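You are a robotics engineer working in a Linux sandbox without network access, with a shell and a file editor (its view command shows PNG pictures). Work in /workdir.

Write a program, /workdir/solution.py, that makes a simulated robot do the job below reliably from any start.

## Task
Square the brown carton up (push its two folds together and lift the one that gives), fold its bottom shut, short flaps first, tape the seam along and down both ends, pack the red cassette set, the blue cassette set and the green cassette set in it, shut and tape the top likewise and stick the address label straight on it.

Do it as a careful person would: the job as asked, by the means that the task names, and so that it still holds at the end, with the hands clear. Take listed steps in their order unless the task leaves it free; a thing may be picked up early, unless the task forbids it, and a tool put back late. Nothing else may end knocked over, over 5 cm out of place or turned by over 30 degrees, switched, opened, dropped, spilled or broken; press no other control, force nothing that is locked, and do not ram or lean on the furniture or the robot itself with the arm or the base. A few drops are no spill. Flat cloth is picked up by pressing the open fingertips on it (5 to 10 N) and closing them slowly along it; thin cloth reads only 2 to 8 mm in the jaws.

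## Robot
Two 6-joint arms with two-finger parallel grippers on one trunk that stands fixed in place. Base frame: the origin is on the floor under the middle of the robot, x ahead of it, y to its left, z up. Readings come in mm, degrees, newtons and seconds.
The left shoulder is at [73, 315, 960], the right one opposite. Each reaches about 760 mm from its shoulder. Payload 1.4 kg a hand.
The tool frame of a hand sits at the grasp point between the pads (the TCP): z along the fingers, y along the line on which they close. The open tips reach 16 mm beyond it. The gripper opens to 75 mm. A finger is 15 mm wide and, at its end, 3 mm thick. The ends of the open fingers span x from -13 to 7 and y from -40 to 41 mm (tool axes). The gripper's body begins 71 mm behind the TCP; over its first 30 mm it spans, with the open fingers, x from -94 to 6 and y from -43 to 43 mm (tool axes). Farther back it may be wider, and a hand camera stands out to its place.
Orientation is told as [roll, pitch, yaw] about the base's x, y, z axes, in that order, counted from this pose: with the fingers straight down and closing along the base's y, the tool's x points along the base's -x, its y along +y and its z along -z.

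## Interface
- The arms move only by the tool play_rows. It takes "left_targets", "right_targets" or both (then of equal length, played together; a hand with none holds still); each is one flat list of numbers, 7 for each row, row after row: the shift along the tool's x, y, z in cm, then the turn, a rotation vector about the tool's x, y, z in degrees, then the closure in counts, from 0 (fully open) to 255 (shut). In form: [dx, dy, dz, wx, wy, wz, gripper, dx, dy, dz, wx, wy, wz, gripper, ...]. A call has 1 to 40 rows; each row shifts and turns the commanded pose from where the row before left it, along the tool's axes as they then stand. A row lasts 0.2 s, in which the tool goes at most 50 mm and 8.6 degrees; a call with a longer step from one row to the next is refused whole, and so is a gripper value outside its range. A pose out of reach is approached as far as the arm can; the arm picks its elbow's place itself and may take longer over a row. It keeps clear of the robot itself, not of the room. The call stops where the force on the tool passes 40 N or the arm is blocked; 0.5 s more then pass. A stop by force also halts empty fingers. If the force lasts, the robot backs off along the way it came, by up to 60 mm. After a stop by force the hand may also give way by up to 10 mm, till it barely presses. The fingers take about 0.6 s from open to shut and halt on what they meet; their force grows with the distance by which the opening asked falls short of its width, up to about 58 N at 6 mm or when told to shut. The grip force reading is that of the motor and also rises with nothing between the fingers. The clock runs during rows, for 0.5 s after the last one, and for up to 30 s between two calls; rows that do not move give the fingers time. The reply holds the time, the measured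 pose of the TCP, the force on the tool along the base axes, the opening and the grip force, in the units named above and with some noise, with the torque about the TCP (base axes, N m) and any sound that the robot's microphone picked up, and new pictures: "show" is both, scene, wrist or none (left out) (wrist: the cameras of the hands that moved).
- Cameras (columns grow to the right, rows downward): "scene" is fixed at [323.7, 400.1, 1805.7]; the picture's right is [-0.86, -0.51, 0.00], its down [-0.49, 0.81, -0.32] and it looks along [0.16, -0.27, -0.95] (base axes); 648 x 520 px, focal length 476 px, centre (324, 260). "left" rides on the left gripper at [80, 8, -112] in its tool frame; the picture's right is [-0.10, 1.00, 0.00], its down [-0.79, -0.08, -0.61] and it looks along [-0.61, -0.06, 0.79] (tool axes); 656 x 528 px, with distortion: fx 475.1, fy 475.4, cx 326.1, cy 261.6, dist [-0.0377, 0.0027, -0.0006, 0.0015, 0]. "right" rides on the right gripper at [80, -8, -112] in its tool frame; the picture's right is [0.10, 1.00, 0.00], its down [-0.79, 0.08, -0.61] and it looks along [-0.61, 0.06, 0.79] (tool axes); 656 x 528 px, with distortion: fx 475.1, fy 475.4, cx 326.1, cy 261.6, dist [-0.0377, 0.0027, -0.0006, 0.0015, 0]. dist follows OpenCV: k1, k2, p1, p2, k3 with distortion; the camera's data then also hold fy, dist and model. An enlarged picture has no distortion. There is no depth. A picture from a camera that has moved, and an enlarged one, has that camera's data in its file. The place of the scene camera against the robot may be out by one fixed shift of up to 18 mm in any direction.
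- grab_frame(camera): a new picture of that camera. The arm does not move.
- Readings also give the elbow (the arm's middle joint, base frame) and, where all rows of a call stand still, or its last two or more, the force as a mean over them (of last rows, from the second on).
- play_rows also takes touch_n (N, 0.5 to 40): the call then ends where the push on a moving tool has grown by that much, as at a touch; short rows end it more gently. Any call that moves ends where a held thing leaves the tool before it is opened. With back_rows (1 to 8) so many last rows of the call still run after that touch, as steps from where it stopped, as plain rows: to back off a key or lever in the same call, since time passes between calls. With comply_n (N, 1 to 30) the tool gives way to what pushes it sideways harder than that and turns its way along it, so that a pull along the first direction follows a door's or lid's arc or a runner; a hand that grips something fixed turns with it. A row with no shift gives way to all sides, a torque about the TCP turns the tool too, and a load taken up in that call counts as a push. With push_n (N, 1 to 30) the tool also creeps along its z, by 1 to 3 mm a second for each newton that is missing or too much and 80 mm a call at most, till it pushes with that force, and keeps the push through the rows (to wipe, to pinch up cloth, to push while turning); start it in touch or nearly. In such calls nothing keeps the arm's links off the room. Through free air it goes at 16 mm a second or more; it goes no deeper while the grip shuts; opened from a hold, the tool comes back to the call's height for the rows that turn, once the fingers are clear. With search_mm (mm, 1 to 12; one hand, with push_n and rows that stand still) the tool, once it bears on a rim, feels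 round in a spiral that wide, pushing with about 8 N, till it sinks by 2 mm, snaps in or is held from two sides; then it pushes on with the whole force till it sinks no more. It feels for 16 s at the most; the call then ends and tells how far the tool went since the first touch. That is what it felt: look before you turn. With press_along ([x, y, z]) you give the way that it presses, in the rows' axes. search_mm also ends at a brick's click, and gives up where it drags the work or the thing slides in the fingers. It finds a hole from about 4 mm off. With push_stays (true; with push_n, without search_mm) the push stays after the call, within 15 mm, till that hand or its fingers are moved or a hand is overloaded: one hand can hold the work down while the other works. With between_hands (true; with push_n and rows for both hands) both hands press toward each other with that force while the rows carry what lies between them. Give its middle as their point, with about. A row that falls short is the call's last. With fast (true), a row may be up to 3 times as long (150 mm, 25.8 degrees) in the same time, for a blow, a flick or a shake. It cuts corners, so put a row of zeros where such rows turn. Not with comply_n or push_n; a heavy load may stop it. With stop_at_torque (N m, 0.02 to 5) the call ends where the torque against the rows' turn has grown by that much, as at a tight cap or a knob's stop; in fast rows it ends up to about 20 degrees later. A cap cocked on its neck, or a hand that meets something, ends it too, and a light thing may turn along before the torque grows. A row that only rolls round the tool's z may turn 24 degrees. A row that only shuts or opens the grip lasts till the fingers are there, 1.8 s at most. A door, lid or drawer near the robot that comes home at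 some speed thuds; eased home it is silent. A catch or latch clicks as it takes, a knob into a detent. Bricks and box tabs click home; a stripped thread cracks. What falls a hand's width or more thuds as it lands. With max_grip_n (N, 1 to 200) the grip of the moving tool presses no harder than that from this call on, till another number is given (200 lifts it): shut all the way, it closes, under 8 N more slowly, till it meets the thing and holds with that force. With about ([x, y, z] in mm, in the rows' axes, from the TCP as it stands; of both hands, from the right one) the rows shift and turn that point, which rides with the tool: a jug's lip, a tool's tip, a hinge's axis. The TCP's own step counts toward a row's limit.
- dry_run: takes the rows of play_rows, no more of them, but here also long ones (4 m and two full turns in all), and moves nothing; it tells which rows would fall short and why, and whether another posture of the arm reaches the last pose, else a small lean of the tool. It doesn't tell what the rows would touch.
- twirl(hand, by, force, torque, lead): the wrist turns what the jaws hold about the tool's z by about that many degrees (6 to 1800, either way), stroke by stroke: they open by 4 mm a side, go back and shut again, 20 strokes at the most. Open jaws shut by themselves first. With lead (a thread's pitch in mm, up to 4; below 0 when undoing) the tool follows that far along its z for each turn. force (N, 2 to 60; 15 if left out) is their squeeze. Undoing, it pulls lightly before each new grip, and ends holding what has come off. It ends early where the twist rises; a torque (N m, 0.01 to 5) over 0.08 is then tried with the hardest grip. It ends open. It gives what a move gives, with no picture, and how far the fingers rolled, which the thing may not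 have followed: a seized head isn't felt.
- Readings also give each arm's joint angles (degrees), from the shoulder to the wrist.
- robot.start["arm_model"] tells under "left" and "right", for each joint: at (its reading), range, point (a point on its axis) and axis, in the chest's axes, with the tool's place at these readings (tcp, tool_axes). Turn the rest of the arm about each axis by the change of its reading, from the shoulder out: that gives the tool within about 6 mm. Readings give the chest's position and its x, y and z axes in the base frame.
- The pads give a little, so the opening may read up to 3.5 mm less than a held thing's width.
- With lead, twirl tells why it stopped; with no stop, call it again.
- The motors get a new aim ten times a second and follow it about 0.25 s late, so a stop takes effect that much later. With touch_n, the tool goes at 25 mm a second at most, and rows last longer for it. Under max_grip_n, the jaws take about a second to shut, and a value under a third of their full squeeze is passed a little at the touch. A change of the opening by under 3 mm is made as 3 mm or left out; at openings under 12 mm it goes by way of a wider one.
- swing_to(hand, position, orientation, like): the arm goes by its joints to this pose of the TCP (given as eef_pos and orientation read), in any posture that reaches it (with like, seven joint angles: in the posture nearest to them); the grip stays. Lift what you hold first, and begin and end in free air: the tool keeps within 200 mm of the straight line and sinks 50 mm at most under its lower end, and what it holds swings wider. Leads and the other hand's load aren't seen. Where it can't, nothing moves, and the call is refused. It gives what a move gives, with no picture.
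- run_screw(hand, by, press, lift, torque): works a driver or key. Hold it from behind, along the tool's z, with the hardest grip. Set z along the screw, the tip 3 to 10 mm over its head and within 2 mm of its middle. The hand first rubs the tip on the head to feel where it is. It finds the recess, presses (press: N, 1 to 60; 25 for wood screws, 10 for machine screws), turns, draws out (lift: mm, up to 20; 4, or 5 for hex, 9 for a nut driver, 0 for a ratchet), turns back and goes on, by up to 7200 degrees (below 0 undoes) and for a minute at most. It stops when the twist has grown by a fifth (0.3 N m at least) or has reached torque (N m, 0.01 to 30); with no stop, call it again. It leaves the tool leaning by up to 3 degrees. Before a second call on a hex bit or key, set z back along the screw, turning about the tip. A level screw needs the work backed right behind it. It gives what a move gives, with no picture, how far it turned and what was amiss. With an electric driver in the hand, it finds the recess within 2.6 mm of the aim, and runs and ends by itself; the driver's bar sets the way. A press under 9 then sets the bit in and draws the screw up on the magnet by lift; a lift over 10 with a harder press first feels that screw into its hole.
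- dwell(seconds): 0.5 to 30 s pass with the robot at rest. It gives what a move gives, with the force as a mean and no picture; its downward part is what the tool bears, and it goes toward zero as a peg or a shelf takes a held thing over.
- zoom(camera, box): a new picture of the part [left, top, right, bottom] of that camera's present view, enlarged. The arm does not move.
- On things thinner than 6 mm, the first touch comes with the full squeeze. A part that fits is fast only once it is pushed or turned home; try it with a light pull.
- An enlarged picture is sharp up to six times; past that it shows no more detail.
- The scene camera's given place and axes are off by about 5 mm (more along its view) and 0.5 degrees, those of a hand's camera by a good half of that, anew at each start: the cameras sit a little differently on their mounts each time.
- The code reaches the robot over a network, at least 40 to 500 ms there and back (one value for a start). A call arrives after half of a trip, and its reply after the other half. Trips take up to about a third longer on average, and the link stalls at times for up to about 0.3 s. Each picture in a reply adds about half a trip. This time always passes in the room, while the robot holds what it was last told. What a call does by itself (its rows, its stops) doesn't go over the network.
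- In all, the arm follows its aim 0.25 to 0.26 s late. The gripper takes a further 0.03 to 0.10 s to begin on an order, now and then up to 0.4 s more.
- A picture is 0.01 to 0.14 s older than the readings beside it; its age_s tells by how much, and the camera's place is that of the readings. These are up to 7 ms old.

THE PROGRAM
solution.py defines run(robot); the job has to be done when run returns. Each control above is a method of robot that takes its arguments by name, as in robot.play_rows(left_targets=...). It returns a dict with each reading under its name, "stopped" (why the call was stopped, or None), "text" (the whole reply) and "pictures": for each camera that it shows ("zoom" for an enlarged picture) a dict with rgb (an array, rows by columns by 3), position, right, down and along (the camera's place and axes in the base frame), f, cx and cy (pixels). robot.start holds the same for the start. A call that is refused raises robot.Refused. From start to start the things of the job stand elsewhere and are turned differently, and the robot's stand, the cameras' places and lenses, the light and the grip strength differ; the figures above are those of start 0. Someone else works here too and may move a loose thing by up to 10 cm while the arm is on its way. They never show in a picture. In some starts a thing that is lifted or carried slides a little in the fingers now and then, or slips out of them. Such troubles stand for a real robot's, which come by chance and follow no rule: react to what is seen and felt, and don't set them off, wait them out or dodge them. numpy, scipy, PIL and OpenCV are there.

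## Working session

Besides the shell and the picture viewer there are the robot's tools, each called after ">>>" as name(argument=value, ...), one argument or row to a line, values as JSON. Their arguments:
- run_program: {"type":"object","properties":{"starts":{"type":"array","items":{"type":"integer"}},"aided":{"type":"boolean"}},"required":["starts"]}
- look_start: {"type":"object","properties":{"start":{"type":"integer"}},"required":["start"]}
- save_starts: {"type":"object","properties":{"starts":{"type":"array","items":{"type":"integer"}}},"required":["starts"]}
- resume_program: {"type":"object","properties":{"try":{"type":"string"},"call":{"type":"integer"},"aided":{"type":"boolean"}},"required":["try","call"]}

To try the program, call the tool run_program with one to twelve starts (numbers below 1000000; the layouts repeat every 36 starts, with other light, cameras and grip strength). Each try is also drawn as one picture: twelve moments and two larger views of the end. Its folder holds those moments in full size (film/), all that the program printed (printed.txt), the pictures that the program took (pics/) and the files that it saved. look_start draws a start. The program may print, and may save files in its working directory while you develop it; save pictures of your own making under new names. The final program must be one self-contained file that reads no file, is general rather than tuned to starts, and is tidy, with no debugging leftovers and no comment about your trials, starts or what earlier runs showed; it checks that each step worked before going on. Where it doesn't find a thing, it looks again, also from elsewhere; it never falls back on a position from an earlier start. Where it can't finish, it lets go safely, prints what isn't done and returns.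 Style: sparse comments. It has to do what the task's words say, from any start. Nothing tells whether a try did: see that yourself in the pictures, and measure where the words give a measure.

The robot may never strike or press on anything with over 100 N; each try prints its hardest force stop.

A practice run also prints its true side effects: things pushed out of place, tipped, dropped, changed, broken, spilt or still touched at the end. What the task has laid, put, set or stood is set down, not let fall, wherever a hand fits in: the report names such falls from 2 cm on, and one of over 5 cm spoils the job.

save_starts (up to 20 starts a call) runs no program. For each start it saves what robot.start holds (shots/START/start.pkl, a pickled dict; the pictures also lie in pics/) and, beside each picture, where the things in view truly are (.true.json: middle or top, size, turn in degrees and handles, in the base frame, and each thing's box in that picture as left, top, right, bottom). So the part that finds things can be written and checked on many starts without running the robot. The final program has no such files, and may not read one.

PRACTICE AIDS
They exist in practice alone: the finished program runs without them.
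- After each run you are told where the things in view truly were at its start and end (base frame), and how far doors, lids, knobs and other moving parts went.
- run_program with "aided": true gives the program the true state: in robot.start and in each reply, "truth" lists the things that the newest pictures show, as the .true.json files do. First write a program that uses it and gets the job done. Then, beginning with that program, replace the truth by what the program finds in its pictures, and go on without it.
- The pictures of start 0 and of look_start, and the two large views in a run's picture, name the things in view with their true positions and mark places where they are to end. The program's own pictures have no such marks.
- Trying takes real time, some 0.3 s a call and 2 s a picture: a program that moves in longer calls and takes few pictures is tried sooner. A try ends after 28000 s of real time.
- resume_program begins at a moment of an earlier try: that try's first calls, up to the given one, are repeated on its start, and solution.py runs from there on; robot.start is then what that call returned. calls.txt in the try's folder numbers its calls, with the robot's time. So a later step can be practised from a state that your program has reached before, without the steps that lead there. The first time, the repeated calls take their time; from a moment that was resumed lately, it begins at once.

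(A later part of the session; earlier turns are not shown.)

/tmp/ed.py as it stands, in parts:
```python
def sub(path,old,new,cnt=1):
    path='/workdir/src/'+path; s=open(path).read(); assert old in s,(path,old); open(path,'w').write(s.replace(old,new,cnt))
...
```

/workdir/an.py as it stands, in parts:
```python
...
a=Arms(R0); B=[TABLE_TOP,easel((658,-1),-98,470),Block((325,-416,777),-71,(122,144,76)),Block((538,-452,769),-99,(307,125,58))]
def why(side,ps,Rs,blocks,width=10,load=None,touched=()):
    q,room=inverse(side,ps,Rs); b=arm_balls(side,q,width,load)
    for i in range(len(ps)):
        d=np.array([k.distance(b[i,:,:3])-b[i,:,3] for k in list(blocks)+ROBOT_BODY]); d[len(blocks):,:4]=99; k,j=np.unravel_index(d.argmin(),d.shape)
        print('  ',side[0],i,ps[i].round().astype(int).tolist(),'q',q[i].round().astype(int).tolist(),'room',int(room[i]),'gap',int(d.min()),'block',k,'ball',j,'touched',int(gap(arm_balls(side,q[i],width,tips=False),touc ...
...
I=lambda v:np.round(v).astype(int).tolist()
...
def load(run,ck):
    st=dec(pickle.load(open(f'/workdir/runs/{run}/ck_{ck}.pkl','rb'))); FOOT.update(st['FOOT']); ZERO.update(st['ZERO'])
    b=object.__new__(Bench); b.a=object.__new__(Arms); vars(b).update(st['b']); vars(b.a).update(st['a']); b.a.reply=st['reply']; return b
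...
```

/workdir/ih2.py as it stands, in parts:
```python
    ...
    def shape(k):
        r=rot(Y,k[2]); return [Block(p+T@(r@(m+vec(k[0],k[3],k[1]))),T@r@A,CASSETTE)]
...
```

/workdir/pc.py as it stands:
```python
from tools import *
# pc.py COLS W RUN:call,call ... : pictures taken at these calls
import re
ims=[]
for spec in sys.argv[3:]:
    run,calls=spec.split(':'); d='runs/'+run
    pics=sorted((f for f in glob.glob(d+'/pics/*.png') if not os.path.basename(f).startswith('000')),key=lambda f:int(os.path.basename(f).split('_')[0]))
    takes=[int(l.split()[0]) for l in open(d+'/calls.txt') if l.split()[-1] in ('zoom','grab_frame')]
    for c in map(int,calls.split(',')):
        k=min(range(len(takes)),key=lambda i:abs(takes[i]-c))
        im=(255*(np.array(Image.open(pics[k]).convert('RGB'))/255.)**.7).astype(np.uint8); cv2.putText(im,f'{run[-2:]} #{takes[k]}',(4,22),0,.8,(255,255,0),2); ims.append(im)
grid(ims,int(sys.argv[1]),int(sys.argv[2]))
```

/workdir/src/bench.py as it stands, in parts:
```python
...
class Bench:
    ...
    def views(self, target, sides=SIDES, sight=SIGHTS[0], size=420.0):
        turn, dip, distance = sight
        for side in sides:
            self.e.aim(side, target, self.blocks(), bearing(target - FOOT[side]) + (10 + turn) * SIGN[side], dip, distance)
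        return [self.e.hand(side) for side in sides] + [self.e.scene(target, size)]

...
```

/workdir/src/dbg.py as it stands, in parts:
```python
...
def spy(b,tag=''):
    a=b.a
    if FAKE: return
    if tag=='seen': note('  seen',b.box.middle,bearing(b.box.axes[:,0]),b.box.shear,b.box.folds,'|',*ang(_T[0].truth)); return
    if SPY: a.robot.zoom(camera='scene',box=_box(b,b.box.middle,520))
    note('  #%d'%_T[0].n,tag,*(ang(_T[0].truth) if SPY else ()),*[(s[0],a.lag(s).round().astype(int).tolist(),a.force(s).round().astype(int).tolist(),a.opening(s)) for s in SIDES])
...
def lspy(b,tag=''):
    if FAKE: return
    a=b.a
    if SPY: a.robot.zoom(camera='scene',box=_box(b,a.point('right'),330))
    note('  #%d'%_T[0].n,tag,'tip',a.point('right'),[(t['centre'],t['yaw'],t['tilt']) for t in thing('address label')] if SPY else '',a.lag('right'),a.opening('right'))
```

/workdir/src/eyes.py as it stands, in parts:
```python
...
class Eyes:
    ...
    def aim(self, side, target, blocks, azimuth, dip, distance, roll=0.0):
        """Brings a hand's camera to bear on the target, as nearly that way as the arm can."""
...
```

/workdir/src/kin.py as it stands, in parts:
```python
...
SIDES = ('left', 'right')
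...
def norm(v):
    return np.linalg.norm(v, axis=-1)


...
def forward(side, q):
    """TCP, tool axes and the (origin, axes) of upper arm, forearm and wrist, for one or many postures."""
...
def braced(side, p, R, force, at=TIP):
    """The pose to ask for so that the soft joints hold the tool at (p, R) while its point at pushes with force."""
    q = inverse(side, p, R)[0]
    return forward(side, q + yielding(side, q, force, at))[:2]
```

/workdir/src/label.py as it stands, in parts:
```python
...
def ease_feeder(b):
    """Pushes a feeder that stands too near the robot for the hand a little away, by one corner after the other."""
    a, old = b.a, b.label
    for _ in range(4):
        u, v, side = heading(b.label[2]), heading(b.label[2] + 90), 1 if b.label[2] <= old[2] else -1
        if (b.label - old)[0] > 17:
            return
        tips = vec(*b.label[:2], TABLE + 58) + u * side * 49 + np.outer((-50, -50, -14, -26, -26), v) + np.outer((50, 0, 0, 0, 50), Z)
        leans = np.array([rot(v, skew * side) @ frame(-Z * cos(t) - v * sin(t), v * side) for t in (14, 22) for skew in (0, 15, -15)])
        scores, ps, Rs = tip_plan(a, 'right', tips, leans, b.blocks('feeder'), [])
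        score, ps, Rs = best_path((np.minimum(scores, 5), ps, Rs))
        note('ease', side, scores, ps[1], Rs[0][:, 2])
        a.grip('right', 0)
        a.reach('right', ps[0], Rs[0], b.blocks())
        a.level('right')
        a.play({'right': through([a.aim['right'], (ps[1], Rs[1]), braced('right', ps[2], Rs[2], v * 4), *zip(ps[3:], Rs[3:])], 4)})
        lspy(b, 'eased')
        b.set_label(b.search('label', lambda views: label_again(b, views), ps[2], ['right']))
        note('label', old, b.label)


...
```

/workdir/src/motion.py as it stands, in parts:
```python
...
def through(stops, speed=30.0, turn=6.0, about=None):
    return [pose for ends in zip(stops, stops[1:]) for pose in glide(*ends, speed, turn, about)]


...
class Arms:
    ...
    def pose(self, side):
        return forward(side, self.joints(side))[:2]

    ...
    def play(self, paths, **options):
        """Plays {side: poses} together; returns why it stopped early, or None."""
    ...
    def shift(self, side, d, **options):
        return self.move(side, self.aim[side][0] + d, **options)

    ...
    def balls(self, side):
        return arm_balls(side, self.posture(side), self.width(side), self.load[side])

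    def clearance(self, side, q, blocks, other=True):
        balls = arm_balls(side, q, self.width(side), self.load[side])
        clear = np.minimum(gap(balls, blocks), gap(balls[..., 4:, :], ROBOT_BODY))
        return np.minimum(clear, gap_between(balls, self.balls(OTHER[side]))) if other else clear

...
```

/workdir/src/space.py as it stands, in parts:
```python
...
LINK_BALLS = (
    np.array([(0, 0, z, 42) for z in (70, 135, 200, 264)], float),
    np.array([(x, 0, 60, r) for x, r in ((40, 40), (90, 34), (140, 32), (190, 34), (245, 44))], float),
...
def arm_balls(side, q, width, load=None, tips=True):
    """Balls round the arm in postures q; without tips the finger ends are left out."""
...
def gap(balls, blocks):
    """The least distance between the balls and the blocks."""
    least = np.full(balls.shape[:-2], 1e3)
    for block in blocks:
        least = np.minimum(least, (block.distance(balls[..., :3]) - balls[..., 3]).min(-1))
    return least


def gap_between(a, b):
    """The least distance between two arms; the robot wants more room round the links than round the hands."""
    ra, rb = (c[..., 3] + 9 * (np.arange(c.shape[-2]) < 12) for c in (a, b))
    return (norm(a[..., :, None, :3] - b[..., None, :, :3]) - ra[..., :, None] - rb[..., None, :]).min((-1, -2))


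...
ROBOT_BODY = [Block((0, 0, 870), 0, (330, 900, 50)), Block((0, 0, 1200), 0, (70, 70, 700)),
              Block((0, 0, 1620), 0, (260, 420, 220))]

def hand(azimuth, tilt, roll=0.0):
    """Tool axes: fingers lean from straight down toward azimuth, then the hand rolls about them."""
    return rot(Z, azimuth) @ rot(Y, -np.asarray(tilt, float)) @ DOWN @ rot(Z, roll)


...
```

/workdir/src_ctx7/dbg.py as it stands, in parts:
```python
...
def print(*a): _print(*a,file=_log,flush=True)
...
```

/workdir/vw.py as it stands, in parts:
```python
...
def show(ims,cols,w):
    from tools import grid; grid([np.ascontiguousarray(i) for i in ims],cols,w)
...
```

>>> resume_program(
  try="088_start141",
  call=99,
  aided=true,
)

```text
start 141: the program ran to its end; ended at 209 s after 17 calls; force stops 0; side effects: none; picture: runs/090_start141/film.png
truly, at the start (base frame, mm): brown carton middle [455.0, 147.0, 742.0], turned -128.0 degrees; cassette set middle [263.0, 234.0, 776.0], turned -149.0 degrees; brown carton inside top [421.0, 173.0, 813.0], turned -128.0 degrees; cassette set middle [279.0, 441.0, 776.0], turned 160.0 degrees; cassette set middle [465.0, 360.0, 776.0], turned 47.0 degrees; address label middle [252.0, -204.0, 815.0], turned -83.0 degrees; brown carton right bottom flap middle [288.0, 61.0, 744.0], turned to -0.0 degrees (shut 90.0, open 0.0); brown carton back bottom flap middle [303.0, 87.0, 751.0], turned to 0.0 degrees (shut 90.0, open 0.0); brown carton right wall middle [351.0, 12.0, 744.0], turned to 2.0 degrees (shut 90.0, open 0.0); brown carton back wall middle [369.0, 36.0, 751.0], turned to 178.0 degrees (shut 90.0, open 0.0); brown carton right top flap middle [414.0, -36.0, 744.0], turned to -0.0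 degrees (shut 90.0, open 0.0); brown carton back top flap middle [436.0, -15.0, 751.0], turned to 0.0 degrees (shut 90.0, open 0.0); label feeder middle [278.0, -201.0, 777.0], turned -83.0 degrees; brown carton left bottom flap middle [410.0, 220.0, 748.0], turned to 0.0 degrees (shut 90.0, open 0.0); brown carton front bottom flap middle [388.0, 198.0, 742.0], turned to 0.0 degrees (shut 90.0, open 0.0); brown carton left wall middle [473.0, 171.0, 748.0], turned to 2.0 degrees (shut 90.0, open 0.0)
truly, at the end (base frame, mm): cassette set middle [263.0, 234.0, 776.0], turned -149.0 degrees; brown carton inside top [421.0, 173.0, 813.0], turned -128.0 degrees; cassette set middle [279.0, 441.0, 776.0], turned 160.0 degrees; cassette set middle [465.0, 360.0, 776.0], turned 47.0 degrees; address label middle [254.0, -206.0, 815.0], turned -81.0 degrees; label feeder middle [280.0, -202.0, 777.0], turned -81.0 degrees; brown carton right wall middle [351.0, 12.0, 744.0], turned to 2.0 degrees (shut 90.0, open 0.0); brown carton right bottom flap middle [288.0, 61.0, 744.0], turned to -0.0 degrees (shut 90.0, open 0.0); brown carton right top flap middle [414.0, -36.0, 744.0], turned to -0.0 degrees (shut 90.0, open 0.0); brown carton back wall middle [369.0, 36.0, 751.0], turned to 178.0 degrees (shut 90.0, open 0.0); brown carton back bottom flap middle [303.0, 87.0, 751.0], turned to 0.0 degrees (shut 90.0, open 0.0); brown carton back top flap middle [436.0, -15.0, 751.0], turned to 0.0 degrees (shut 90.0, open 0.0); brown carton left bottom flap middle [410.0, 220.0, 748.0], turned to 0.0 degrees (shut 90.0, open 0.0)
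truly, parts that move: brown carton right bottom flap turns from 90 (shut) to 0 (open) degrees: -0 at the start, -0 to -0 on the way, -0 at the end; brown carton back bottom flap turns from 90 (shut) to 0 (open) degrees: 0 at the start, 0 to 0 on the way, 0 at the end; brown carton right wall turns from 90 (shut) to 0 (open) degrees: 2 at the start, 2 to 2 on the way, 2 at the end; brown carton back wall turns from 90 (shut) to 0 (open) degrees: 178 at the start, 178 to 178 on the way, 178 at the end; brown carton right top flap turns from 90 (shut) to 0 (open) degrees: -0 at the start, -0 to -0 on the way, -0 at the end; brown carton back top flap turns from 90 (shut) to 0 (open) degrees: 0 at the start, 0 to 0 on the way, 0 at the end; brown carton left bottom flap turns from 90 (shut) to 0 (open) degrees: 0 at the start, 0 to 0 on the way, 0 at the end; brown carton front bottom flap turns from 90 (shut) to 0 (open) degrees: 0 at the start, 0 to 0 on the way, 0 at the end
```

```bash
cd /workdir; cut -c1-220 runs/090_start141/log.txt | head -40
```

```text
ease 1 [11.3 13.5  9.  15.  15.  15. ] [ 204.6 -260.7  813.5] [-0.24 -0.03 -0.97]
  #107 eased tip [ 226.  -259.2  846.9] (((254.0 -206.0 815.0) -81.0 0)) [-1.4  0.8  1.1] 0.0
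resync right [ 0.5 -0.7  0.4  0.1  1.  -4.2]
REACH , approached as far as the arm can: row 1 (row 1: the arm would meet the robot's body; short by 5.0 mm and 5.0 degrees) right joints allow a turn about the tool
STOP 199.2 out of reach
label [ 244.7 -206.7  -83.3] [ 246.5 -208.1  -81.7]
ease -1 [-6.1 -8.8  3.1  4.   1.5 12. ] [ 196.4 -169.9  812.3] [-0.41  0.18 -0.9 ]
REACH , approached as far as the arm can: row 2 (row 2: the arm would meet the robot's body; short by 4.0 mm and 7.0 degrees) right joints allow a turn about the tool
STOP 206.4 out of reach
REACH , approached as far as the arm can: row 2 (row 2: the arm would meet the robot's body; short by 4.0 mm and 7.0 degrees) right joints allow a turn about the tool
STOP 207.8 out of reach
REACH , approached as far as the arm can: row 2 (row 2: the arm would meet the robot's body; short by 4.0 mm and 7.0 degrees) right joints allow a turn about the tool
STOP 209.2 out of reach
Traceback (most recent call last):
  File "solution.py", line 3202, in run
    if 'extra' in globals(): extra(b); save(b,'x')
                             ~~~~~^^^
  File "solution.py", line 3219, in extra
    ease_feeder(b)
    ~~~~~~~~~~~^^^
  File "solution.py", line 2876, in ease_feeder
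    a.reach('right', ps[0], Rs[0], b.blocks())
    ~~~~~~~^^^^^^^^^^^^^^^^^^^^^^^^^^^^^^^^^^^
  File "solution.py", line 1005, in reach
    self.travel(side, p, R, blocks)
    ~~~~~~~~~~~^^^^^^^^^^^^^^^^^^^^
  File "solution.py", line 1000, in travel
    raise Blocked(f'the {side} arm is held up on its way')
<run_path>.Blocked: the right arm is held up on its way
```

```bash
cd /workdir && cat src/eyes.py; cat runs/090_start141/calls.txt | tail -20; python3 pc.py 3 520 090_start141:107,112,113
```

```text
UNKNOWN = Block((600, 0, TABLE), 0, (1200, 2400, 190))
TABLE_SIGHTS = (340, 40, 45, 510), (520, 130, 20, 550), (520, 480, -15, 550), (330, 380, -10, 450)


def looking(side, target, azimuth, dip, distance, roll):
    """The hand's poses for which its camera, sighting that way, has the target in the free part of its picture."""
    s = -SIGN[side]
    mount = Rot.from_matrix(np.column_stack([vec(-0.1 * s, 1, 0), vec(-0.79, -0.08 * s, -0.61), vec(-0.61, -0.06 * s, 0.79)]))
    sight = rot(Z, azimuth) @ rot(Y, dip) @ np.column_stack([Y, Z, X])
    R = sight @ rot(Z, roll) @ rot(X, -12) @ mount.as_matrix().T
    return target - sight[..., 2] * distance[..., None] - R @ vec(80, 8 * s, -112), R


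class Eyes:
    """Takes pictures and puts their cameras where they truly are."""

    def __init__(self, arms):
        self.a, self.robot = arms, arms.robot
        self.error = {source: np.zeros(6) for source in ('scene', *SIDES)}
        self.white = dict.fromkeys(self.error, vec(150, 145, 130))
        self.whole = self.scene()

    def view(self, source, picture):
        view, a = View(picture, source), self.a
        p, R = (np.zeros(3), np.eye(3)) if source == 'scene' else a.told(source)
        view.mount = (view.p - p) @ R, R.T @ view.R
        view.arms = {s: (a.joints(s) - ZERO[s], a.opening(s), a.load[s]) for s in SIDES}
        return self.place(view)

    def place(self, view):
        error, source = self.error[view.source], view.source
        p, R = (np.zeros(3), np.eye(3)) if source == 'scene' else forward(source, view.arms[source][0] + ZERO[source])[:2]
        view.p, view.R = p + R @ (view.mount[0] + error[:3]), R @ view.mount[1] @ from_rotvec(error[3:])
        view.reset(self.white[source])
        for side, (q, width, load) in view.arms.items():
            for i, balls in enumerate(arm_solids(side, q + ZERO[side], width, load)):
                if side != source or i not in (1, 2, 4, 5):
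                    view.hide(balls)
        return view

    def hand(self, side):
        self.a.reply = self.robot.dwell(seconds=0.5)
        return self.view(side, self.robot.grab_frame(camera=side)['pictures'][side])

    def scene(self, middle=None, size=420.0):
        """The fixed camera's picture, enlarged round middle."""
        if middle is None:
            return self.view('scene', self.robot.grab_frame(camera='scene')['pictures']['scene'])
        whole = self.whole
        full = vec(*whole.rgb.shape[1::-1])
        half = full / 2 * np.clip(size * whole.K[0, 0] / norm(middle - whole.p) / full[1], 1 / 6, 0.99)
        centre = np.clip(whole.project(middle), half, full - half)
        box = [int(v) for v in (*(centre - half), *(centre + half))]
        return self.view('scene', self.robot.zoom(camera='scene', box=box)['pictures']['zoom'])

    def aim(self, side, target, blocks, azimuth, dip, distance, roll=0.0):
        """Brings a hand's camera to bear on the target, as nearly that way as the arm can."""
        a, sight = self.a, Block((self.whole.p + target) / 2, frame(target - self.whole.p, X), (150, 150, norm(target - self.whole.p)))
        for far in distance * vec(1, 0.85, 0.7):
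            noise = a.random.normal(size=(500, 4)) * np.linspace(0, 1.6, 500)[:, None]
            p, R = looking(side, target, *(vec(azimuth, dip, far, roll) + noise * (25, 12, 0.08 * far, 60)).T)
            good = np.flatnonzero(a.score(side, p[:, None], R[:, None], a.width(side), blocks, load=a.load[side]) > 11)
            hides = gap(arm_balls(side, inverse(side, p[good], R[good])[0], 0), [sight]) < 0
            for i in good[np.argsort(norm(noise[good]) + 0.8 * hides)][:4]:
                try:
                    return a.travel(side, p[i], R[i], blocks)
                except Trouble:
                    continue
        return None

    def look(self, side, *sight, **options):
        self.aim(side, *sight, **options)
        return self.hand(side)

    def survey(self):
        """Looks at the leaflet and the table from many postures and corrects the models of arms and cameras.

        Returns the views of the table and the marks that were seen."""
        a, views, tables, middle = self.a, [], [], vec(780, -50, 890)
        room = [UNKNOWN, easel((570, 0), 90, 1200)]
        for side in SIDES:
            a.park(side, room)
        self.whole = self.scene()
        scenes = [self.whole] + [self.scene(vec(450, y, TABLE), 480) for y in (-380, 0, 380)]
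        for rolls in ((-25, 25), (-130, -95, -60, -20, 20, 60, 95, 130), (-110, -40, 40, 110), (-80, 0, 80)):
            for side in SIDES:
                s = SIGN[side]
                for roll in rolls:
                    azimuth, dip, distance = a.random.uniform((-5, 8, 330), (50, 50, 560))
                    views.append(self.look(side, middle, room, azimuth * s, dip, distance, roll))
                for x, y, azimuth, distance in TABLE_SIGHTS if len(rolls) == 8 else ():
                    tables.append(self.look(side, vec(x, -y * s, TABLE), room, azimuth * s, 66, distance))
                a.park(side, room)
            if len(rolls) == 2:
                middle = rough_middle(views, middle)
                scenes.append(self.scene(middle, 520))
                continue
            errors, marks, shares = calibrate(scenes, views + tables)
            if all(sum(n >= 15 for v, n in zip(views + tables, shares[1:]) if v.source == s) >= 8 for s in SIDES):
                break
        for source, error in errors.items():
            self.error[source] = error[:6]
        for side in SIDES:
            ZERO[side], FOOT[side] = errors[side][6:12], FOOT[side] + errors[side][12:]
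        self.balance([self.place(v) for v in scenes + tables])
        a.resume()
        return [self.place(v) for v in scenes + tables], marks

    def balance(self, views):
        """Takes each camera's white from the grey table."""
        points = GROUND[40:86:3, 80:250:3]
        for source in self.white:
            seen = np.concatenate([v.sample(v.rgb, points)[v.sample(v.free, points) > 0.9] for v in views if v.source == source])
            self.white[source] = np.median(seen[seen.min(1) > 0.75 * np.percentile(seen.min(1), 85)], 0)

    def shift(self, d, views):
        """Moves the origin of the whole model."""
        for side in SIDES:
            FOOT[side] = FOOT[side] + d
        self.error['scene'][:3] += d
        self.a.resume()
        for view in views:
            self.place(view)
97 170.8 s dwell
98 171.2 s grab_frame
99 173.6 s play_rows
100 175.1 s play_rows
101 176.7 s play_rows
102 179.5 s play_rows
103 180.8 s play_rows
104 182.1 s play_rows
105 191.0 s play_rows
106 193.4 s play_rows
107 193.8 s zoom
108 198.2 s play_rows
109 199.2 s play_rows
110 200.6 s dwell
111 201.0 s grab_frame
112 201.5 s zoom
113 205.1 s play_rows
114 206.4 s play_rows
115 207.8 s play_rows
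116 209.2 s play_rowsTraceback (most recent call last):
  File "/workdir/pc.py", line 11, in <module>
    im=(255*(np.array(Image.open(pics[k]).convert('RGB'))/255.)**.7).astype(np.uint8); cv2.putText(im,f'{run[-2:]} #{takes[k]}',(4,22),0,.8,(255,255,0),2); ims.append(im)
                                 ~~~~^^^
IndexError: list index out of range
```

View /workdir/runs/090_start141/film.png

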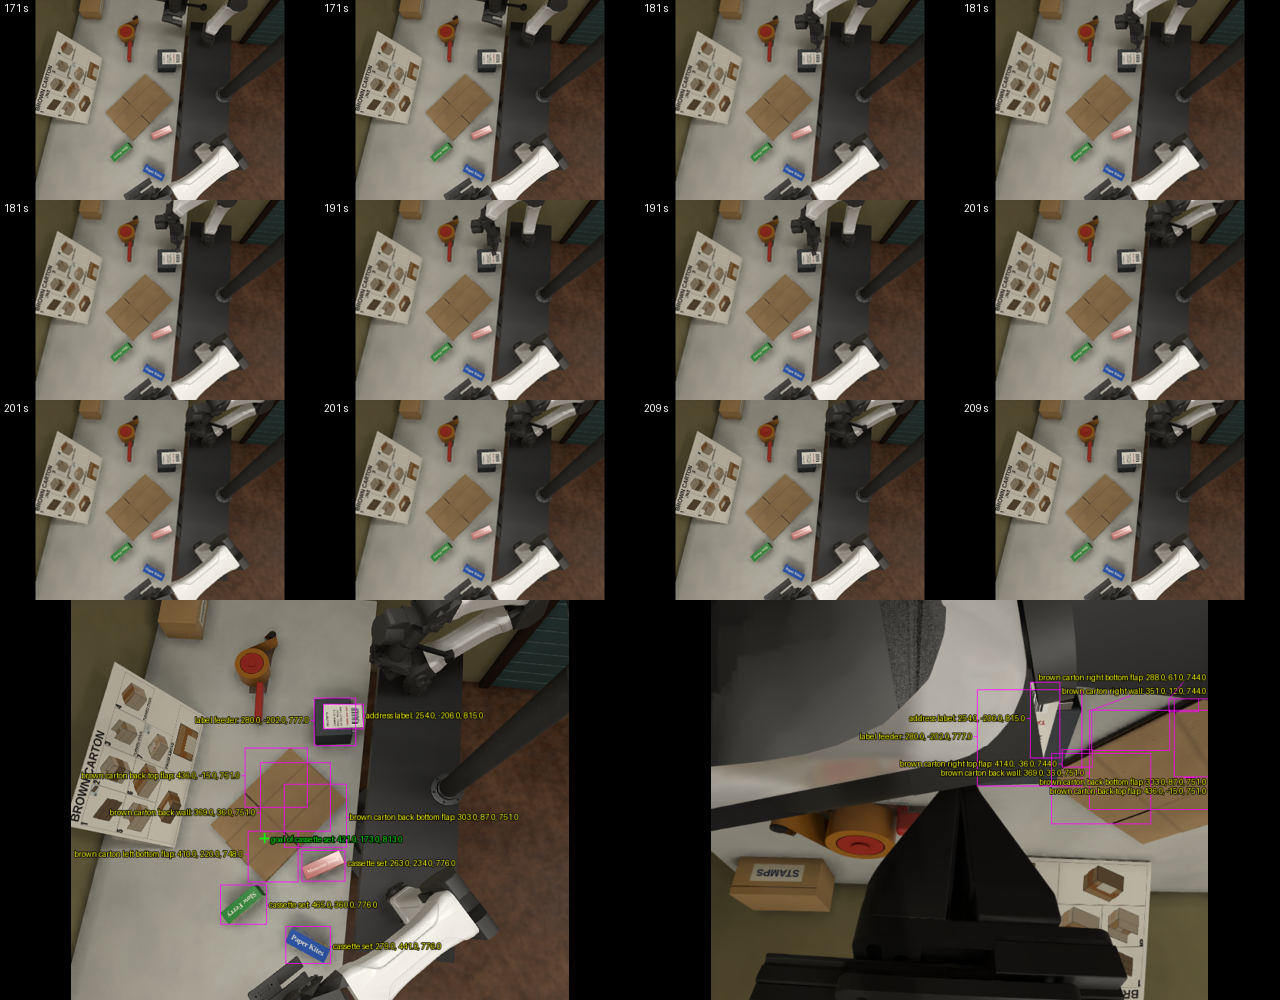

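```bash
cd /workdir && cat vw.py | head -20; cat > t_self.py <<'EOF'
from an import *
import glob,re
def selfgap(side,q,w=0):
    bl=arm_balls(side,q,w); sh=forward(side,q)[2][0][0]
    up=np.vstack([[*sh,50],bl[:3]]); h=bl[12:]
    d=norm(up[:,None,:3]-h[None,:,:3])-up[:,None,3]-h[None,:,3]
    return d.min(),np.unravel_index(d.argmin(),d.shape)
def vs(run):
    f=open(f'runs/{run}/views.pkl','rb')
    while True:
        try: yield pickle.load(f)
        except EOFError: return
for v in vs('090_start141'):
    print(v['n'],v['source'],I(v['arms']['right'][0]),selfgap('right',v['arms']['right'][0],v['arms']['right'][1]))
for run in sorted(glob.glob('runs/08[345]*')):
    run=run[5:]; out=[]
    for v in vs(run):
        for s in SIDES:
            g,k=selfgap(s,*v['arms'][s][:2])
            if g<45: out.append((v['n'],s[0],int(g),tuple(map(int,k))))
    t=open(f'runs/{run}/log.txt').read()
    print(run,out[:8],t.count("meet the robot's body"))
EOF
python3 t_self.py
```

```text
from an import *
import an
def views_of(d):
    with open('/workdir/runs/'+d+'/views.pkl','rb') as f:
        while True:
            try: yield pickle.load(f)
            except EOFError: return
def eyes_of(x):
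    FOOT.update(x['cal'][0]); ZERO.update(x['cal'][1]); e=object.__new__(Eyes); e.error,e.white=x['cal'][2:]; return e
def ready(e,x):
    v=View.__new__(View); vars(v).update(x); v.rgb=cv2.imdecode(v.rgb,1); return e.place(v)
def show(ims,cols,w):
    from tools import grid; grid([np.ascontiguousarray(i) for i in ims],cols,w)
def drawn(v,blocks,colour=(255,0,255)):
    im=(255*(v.rgb/255.)**.7*(0.6+0.4*v.free[...,None])).astype(np.uint8)
    for p in v.project(edge_points(blocks,edge_samples(blocks,5))[0]): cv2.circle(im,tuple(int(c) for c in p),1,colour,-1)
    cv2.putText(im,f'{v.n} {v.source}',(4,22),0,.8,(255,255,0),2); return im
111 right [25, -57, 139, 76, 93, 25] (np.float64(4.350090770721579), (np.int64(0), np.int64(34)))
112 scene [25, -57, 139, 76, 93, 25] (np.float64(4.350090770721579), (np.int64(0), np.int64(34)))
083_start108 [(58, 'l', 40, (0, 38))] 0
083_start109 [(56, 'l', -6, (1, 20))] 0
083_start110 [(58, 'l', 30, (2, 20)), (95, 'r', 28, (2, 20)), (99, 'l', 18, (2, 20))] 0
083_start111 [(95, 'r', 28, (0, 22))] 0
083_start112 [(58, 'l', 32, (2, 20)), (95, 'r', 29, (2, 20))] 0
083_start113 [(61, 'l', 29, (2, 20)), (98, 'r', 28, (2, 20))] 3
083_start114 [(58, 'l', 41, (0, 38)), (93, 'r', 30, (2, 20))] 0
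083_start115 [(56, 'l', 40, (0, 32)), (93, 'r', 26, (1, 20))] 0
083_start116 [(95, 'r', 29, (0, 32))] 0
083_start117 [(95, 'r', 29, (2, 20))] 0
083_start118 [(97, 'r', 29, (0, 32))] 0
083_start119 [(58, 'l', 39, (0, 37)), (93, 'r', 28, (2, 20)), (737, 'r', 25, (2, 20)), (738, 'r', 25, (2, 20)), (745, 'r', -6, (1, 20)), (746, 'r', -6, (1, 20)), (781, 'r', 30, (0, 38)), (782, 'r', 30, (0, 38))] 6
084_start120 [(95, 'r', 39, (0, 24))] 0
084_start121 [(58, 'l', 29, (2, 20)), (95, 'r', 29, (0, 24)), (135, 'l', 36, (2, 20)), (136, 'l', 36, (2, 20)), (137, 'l', 36, (2, 20)), (138, 'l', 36, (2, 20))] 0
084_start122 [(58, 'l', 30, (2, 20)), (95, 'r', 29, (0, 34))] 0
084_start123 [(58, 'l', 31, (2, 20)), (95, 'r', 28, (2, 20))] 0
084_start124 [(61, 'l', 31, (2, 20)), (98, 'r', 28, (2, 20))] 3
084_start125 [(58, 'l', 39, (0, 38)), (95, 'r', 29, (2, 20))] 0
084_start126 [(58, 'l', 32, (2, 20)), (95, 'r', 27, (0, 24))] 0
084_start127 [(95, 'r', 41, (0, 24))] 0
084_start128 [(61, 'l', 33, (2, 20)), (99, 'r', 27, (0, 22))] 3
084_start129 [(61, 'l', 31, (2, 20)), (98, 'r', 28, (2, 20))] 0
084_start130 [(62, 'l', 31, (2, 20)), (100, 'r', 27, (2, 20))] 3
084_start131 [(58, 'l', 29, (2, 20))] 0
085_start132 [(58, 'l', 31, (2, 20)), (95, 'r', 40, (0, 24))] 0
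085_start133 [(58, 'l', 39, (0, 37)), (95, 'r', 30, (0, 32))] 0
085_start134 [(58, 'l', 31, (2, 20)), (95, 'r', 29, (2, 20)), (99, 'l', 25, (1, 20)), (102, 'l', 25, (1, 20))] 0
085_start135 [(61, 'l', 31, (2, 20)), (98, 'r', 28, (2, 20)), (102, 'l', 20, (2, 20))] 0
085_start136 [(58, 'l', 29, (2, 20)), (95, 'r', 28, (2, 20))] 0
085_start137 [(58, 'l', 30, (2, 20)), (95, 'r', 28, (2, 20))] 0
085_start138 [(95, 'r', 38, (0, 24))] 0
085_start139 [(58, 'l', 32, (2, 20)), (95, 'r', 40, (0, 24))] 0
085_start140 [(1, 'l', 35, (2, 20)), (100, 'r', 28, (0, 32))] 0
085_start141 [(61, 'l', 30, (2, 20)), (98, 'r', 28, (2, 20))] 3
085_start142 [(62, 'l', 30, (2, 20)), (99, 'r', 28, (2, 20))] 0
085_start143 [(97, 'r', 29, (0, 24))] 0
```

```bash
cd /workdir && grep -n '4:, :\]\|< 12)\|LINK_BALLS\|ROBOT_BODY' src/{kin,space,cam,calib,box,see,find,motion,eyes,bench,carry,flat,erect,shut,tape,turn,pack,label,main}.py fake.py an.py && python3 - <<'EOF'
from ed import *
sub('space.py',"np.array([(0, 0, z, 42) for z in (70, 135, 200, 264)], float)","np.array([(0, 0, 0, 50)] + [(0, 0, z, 42) for z in (70, 135, 200, 264)], float)")
sub('space.py',"np.arange(c.shape[-2]) < 12)","np.arange(c.shape[-2]) < 13)")
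sub('space.py','''def hand(azimuth''','''def gap_to_self(balls):
    """The least distance of an arm from the trunk, and of its hand from its own upper arm."""
    upper, end = balls[..., :4, None, :], balls[..., None, 13:, :]
    folded = (norm(upper[..., :3] - end[..., :3]) - upper[..., 3] - end[..., 3]).min((-1, -2))
    return np.minimum(gap(balls[..., 5:, :], ROBOT_BODY), folded - 5)


def hand(azimuth''')
sub('motion.py',"gap(balls[..., 4:, :], ROBOT_BODY)","gap_to_self(balls)",2)
sub('label.py',"""        a.play({'right': through([a.aim['right'], (ps[1], Rs[1]), braced('right', ps[2], Rs[2], v * 4), *zip(ps[3:], Rs[3:])], 4)})
""","""        a.play({'right': through([a.aim['right'], (ps[1], Rs[1]), braced('right', ps[2], Rs[2], v * 4)], 4)})
        for _ in range(4):
            spy(b, 'push'); lspy(b, 'push')
            a.shift('right', v * np.clip((ps[2] - a.pose('right')[0]) @ v, 0, 8), speed=3)
        spy(b, 'push'); lspy(b, 'push')
        a.play({'right': through([a.aim['right'], *zip(ps[3:], Rs[3:])], 8)})
""")
EOF
sed -i 's/d\[len(blocks):,:4\]=99/d[len(blocks):,:5]=99/' an.py; ./mk3.sh 1 088_start141 1 xe
```

```text
src/space.py:2:LINK_BALLS = (
src/space.py:37:    parts = [place_balls(b, *link) for b, link in zip(LINK_BALLS, links)]
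src/space.py:46:    return [place_balls(b, *link) for b, link in zip(LINK_BALLS, links)] + [place_balls(b, p, R) for b in hand]
src/space.py:66:    ra, rb = (c[..., 3] + 9 * (np.arange(c.shape[-2]) < 12) for c in (a, b))
src/space.py:71:ROBOT_BODY = [Block((0, 0, 870), 0, (330, 900, 50)), Block((0, 0, 1200), 0, (70, 70, 700)),
src/motion.py:221:        clear = np.minimum(gap(balls, blocks), gap(balls[..., 4:, :], ROBOT_BODY))
src/motion.py:298:            clear = np.minimum(gap(balls, blocks), gap(balls[..., 4:, :], ROBOT_BODY))
an.py:9:        d=np.array([k.distance(b[i,:,:3])-b[i,:,3] for k in list(blocks)+ROBOT_BODY]); d[len(blocks):,:4]=99; k,j=np.unravel_index(d.argmin(),d.shape)
resume /workdir/runs/088_start141/ck_1.pkl 99
```

>>> resume_program(
  try="088_start141",
  call=99,
  aided=true,
)

```text
start 141: the program ran to its end; ended at 303 s after 80 calls; force stops 0; side effects: none; picture: runs/091_start141/film.png
truly, at the start (base frame, mm): brown carton middle [455.0, 147.0, 742.0], turned -128.0 degrees; cassette set middle [263.0, 234.0, 776.0], turned -149.0 degrees; brown carton inside top [421.0, 173.0, 813.0], turned -128.0 degrees; cassette set middle [279.0, 441.0, 776.0], turned 160.0 degrees; cassette set middle [465.0, 360.0, 776.0], turned 47.0 degrees; address label middle [252.0, -204.0, 815.0], turned -83.0 degrees; brown carton right bottom flap middle [288.0, 61.0, 744.0], turned to -0.0 degrees (shut 90.0, open 0.0); brown carton back bottom flap middle [303.0, 87.0, 751.0], turned to 0.0 degrees (shut 90.0, open 0.0); brown carton right wall middle [351.0, 12.0, 744.0], turned to 2.0 degrees (shut 90.0, open 0.0); brown carton back wall middle [369.0, 36.0, 751.0], turned to 178.0 degrees (shut 90.0, open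 0.0); brown carton right top flap middle [414.0, -36.0, 744.0], turned to -0.0 degrees (shut 90.0, open 0.0); brown carton back top flap middle [436.0, -15.0, 751.0], turned to 0.0 degrees (shut 90.0, open 0.0); label feeder middle [278.0, -201.0, 777.0], turned -83.0 degrees; brown carton left bottom flap middle [410.0, 220.0, 748.0], turned to 0.0 degrees (shut 90.0, open 0.0); brown carton front bottom flap middle [388.0, 198.0, 742.0], turned to 0.0 degrees (shut 90.0, open 0.0); brown carton left wall middle [473.0, 171.0, 748.0], turned to 2.0 degrees (shut 90.0, open 0.0)
truly, at the end (base frame, mm): cassette set middle [263.0, 234.0, 776.0], turned -149.0 degrees; brown carton inside top [421.0, 173.0, 813.0], turned -128.0 degrees; cassette set middle [279.0, 441.0, 776.0], turned 160.0 degrees; cassette set middle [465.0, 360.0, 776.0], turned 47.0 degrees; address label middle [289.0, -205.0, 815.0], turned -77.0 degrees; label feeder middle [313.0, -198.0, 777.0], turned -83.0 degrees; brown carton right wall middle [351.0, 12.0, 744.0], turned to 2.0 degrees (shut 90.0, open 0.0); brown carton back wall middle [369.0, 36.0, 751.0], turned to 178.0 degrees (shut 90.0, open 0.0); brown carton back top flap middle [436.0, -15.0, 751.0], turned to 0.0 degrees (shut 90.0, open 0.0); brown carton right bottom flap middle [288.0, 61.0, 744.0], turned to -0.0 degrees (shut 90.0, open 0.0); brown carton back bottom flap middle [303.0, 87.0, 751.0], turned to 0.0 degrees (shut 90.0, open 0.0); brown carton front top flap middle [521.0, 96.0, 742.0], turned to 0.0 degrees (shut 90.0, open 0.0); brown carton front bottom flap middle [388.0, 198.0, 742.0], turned to 0.0 degrees (shut 90.0, open 0.0); red tape gun middle [545.0, -329.0, 769.0], turned -84.0 degrees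; brown carton left wall middle [473.0, 171.0, 748.0], turned to 2.0 degrees (shut 90.0, open 0.0); brown carton left top flap middle [536.0, 122.0, 748.0], turned to 0.0 degrees (shut 90.0, open 0.0)
truly, parts that move: brown carton right bottom flap turns from 90 (shut) to 0 (open) degrees: -0 at the start, -0 to -0 on the way, -0 at the end; brown carton back bottom flap turns from 90 (shut) to 0 (open) degrees: 0 at the start, 0 to 0 on the way, 0 at the end; brown carton right wall turns from 90 (shut) to 0 (open) degrees: 2 at the start, 2 to 2 on the way, 2 at the end; brown carton back wall turns from 90 (shut) to 0 (open) degrees: 178 at the start, 178 to 178 on the way, 178 at the end; brown carton right top flap turns from 90 (shut) to 0 (open) degrees: -0 at the start, -0 to -0 on the way, -0 at the end; brown carton back top flap turns from 90 (shut) to 0 (open) degrees: 0 at the start, 0 to 0 on the way, 0 at the end; brown carton left bottom flap turns from 90 (shut) to 0 (open) degrees: 0 at the start, 0 to 0 on the way, 0 at the end; brown carton front bottom flap turns from 90 (shut) to 0 (open) degrees: 0 at the start, 0 to 0 on the way, 0 at the end
```

```bash
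cd /workdir; cut -c1-220 runs/091_start141/log.txt | sed 's/W 2.*(l (/(l (/' | head -70
```

```text
ease 1 [11.3 13.5  9.  15.  15.  15. ] [ 204.6 -260.7  813.5] [-0.24 -0.03 -0.97]
  #106 push (l (0 -2 0) (0 1 0) 75.0) (r (47 6 -10) (-11 -3 1) 0.0)
  #107 push tip [ 209.7 -261.5  804.7] (((254.0 -205.0 815.0) -81.0 0)) [47.2  6.3 -9.7] 0.0
  #109 push (l (0 -2 0) (0 0 0) 75.0) (r (51 8 -11) (-12 -4 2) 0.0)
  #110 push tip [ 214.  -262.3  806. ] (((256.0 -207.0 815.0) -80.0 0)) [ 50.8   8.1 -11. ] 0.0
  #112 push (l (0 -2 0) (1 0 -1) 75.0) (r (54 10 -12) (-11 -4 0) 0.0)
  #113 push tip [ 218.5 -263.3  807.2] (((259.0 -207.0 815.0) -78.0 0)) [ 54.3   9.9 -12.1] 0.0
  #115 push (l (0 -2 0) (0 0 0) 75.0) (r (57 11 -13) (-13 -5 3) 0.0)
  #116 push tip [ 223.6 -263.6  808.1] (((262.0 -208.0 815.0) -77.0 0)) [ 57.1  11.2 -13.1] 0.0
  #118 push (l (0 -2 0) (0 0 0) 75.0) (r (60 13 -14) (-13 -5 2) 0.0)
  #119 push tip [ 228.5 -264.1  809.5] (((265.0 -209.0 815.0) -75.0 0)) [ 60.2  12.6 -14.5] 0.0
  #121 eased tip [ 225.6 -257.5  848.2] (((265.0 -209.0 815.0) -75.0 0)) [-1.  -0.8 -0.2] 0.0
label [ 244.7 -206.7  -83.3] [ 257.8 -211.9  -75.9]
ease -1 [ -6.6 -11.    6.2   3.3  -0.9  13.6] [ 202.  -179.6  813. ] [-0.3   0.18 -0.94]
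  #131 push (l (0 -2 0) (-1 0 0) 75.0) (r (46 12 -8) (-10 2 0) 0.0)
  #132 push tip [ 205.  -171.8  803.7] (((267.0 -207.0 815.0) -76.0 0)) [46.1 12.  -8.1] 0.0
  #134 push (l (0 -2 0) (-1 0 1) 75.0) (r (49 12 -10) (-15 0 -1) 0.0)
  #135 push tip [ 209.5 -169.6  805.2] (((270.0 -206.0 815.0) -77.0 0)) [49.3 11.7 -9.6] 0.0
  #137 push (l (0 -2 0) (0 1 0) 75.0) (r (47 10 -9) (-12 1 2) 0.0)
  #138 push tip [ 219.2 -166.3  805.1] (((278.0 -204.0 815.0) -80.0 0)) [47.4 10.4 -9.5] 0.0
  #140 push (l (0 -2 0) (-1 1 0) 75.0) (r (52 11 -10) (-14 2 -1) 0.0)
  #141 push tip [ 222.  -165.3  805.8] (((280.0 -203.0 815.0) -80.0 0)) [ 52.3  11.4 -10.2] 0.0
  #143 push (l (0 -2 0) (0 0 1) 75.0) (r (51 9 -11) (-14 2 2) 0.0)
  #144 push tip [ 231.  -161.4  806.3] (((287.0 -201.0 817.0) -83.0 5)) [ 50.6   9.3 -10.7] 0.0
  #146 eased tip [ 220.2 -170.6  846.9] (((288.0 -205.0 815.0) -77.0 0)) [ 0.3 -0.2  1.1] 0.0
resync right [-3.8  0.   0.1  0.1 -1.8 -3.7]
label [ 244.7 -206.7  -83.3] [ 280.  -208.   -77.2]
label grip (85 15 -1 10) 6
label grip (85 15 -1 10) 6
label [ 280.  -208.   -77.2] None (((288.0 -205.0 815.0) -77.0))
label grip (85 15 -1 10) 6
label [ 281.  -208.9  -77.2] [ 280.8 -208.6  -77.4] (((288.0 -205.0 815.0) -77.0))
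  #170 open tip [ 252.9 -214.2  818.2] (((288.0 -205.0 815.0) -77.0 0)) [-2.  -1.8 -1.2] 74.5
  #172 raised tip [ 274.2 -208.4  835.6] (((289.0 -205.0 815.0) -77.0 0)) [-0.9 -2.7  1.4] 74.5
  #174 pinched tip [ 245.7 -215.5  838.4] (((289.0 -205.0 815.0) -77.0 0)) [-1.9 -2.2  1.4] 0.0
  #176 peeled tip [ 295.9 -204.9  948.3] (((289.0 -205.0 815.0) -77.0 0)) [-3.4 -1.8  1.5] 0.0
  #179 end tip [ 292.  -112.2  969.3] (((289.0 -205.0 815.0) -77.0 0)) [ 0.5 -4.5  0.5] 0.0
== checkpoint x call 179 t 301.8 cpu 15.6
DONE
```

```bash
cd /workdir && python3 - <<'EOF'
from vw import *
d='runs/091_start141'
import glob,os
from PIL import Image
pics=sorted(glob.glob(d+'/pics/*.png'))
print(len(pics),[os.path.basename(p) for p in pics][-22:])
ims=[(255*(np.array(Image.open(p).convert('RGB'))/255.)**.7).astype(np.uint8) for p in pics[-14:]]
for im,p in zip(ims,pics[-14:]): cv2.putText(im,os.path.basename(p),(4,22),0,.8,(255,255,0),2)
show([ims[i] for i in (0,1,4,5,8,9,10,11,12)],3,480)
EOF
```

```text
38 ['165_zoom.png', '167_zoom.png', '168_zoom.png', '170_zoom.png', '171_zoom.png', '173_zoom.png', '174_zoom.png', '177_zoom.png', '181_right.png', '182_zoom.png', '188_right.png', '189_zoom.png', '192_right.png', '193_zoom.png', '199_right.png', '200_zoom.png', '203_zoom.png', '206_zoom.png', '208_zoom.png', '210_zoom.png', '212_zoom.png', '213_zoom.png']
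```

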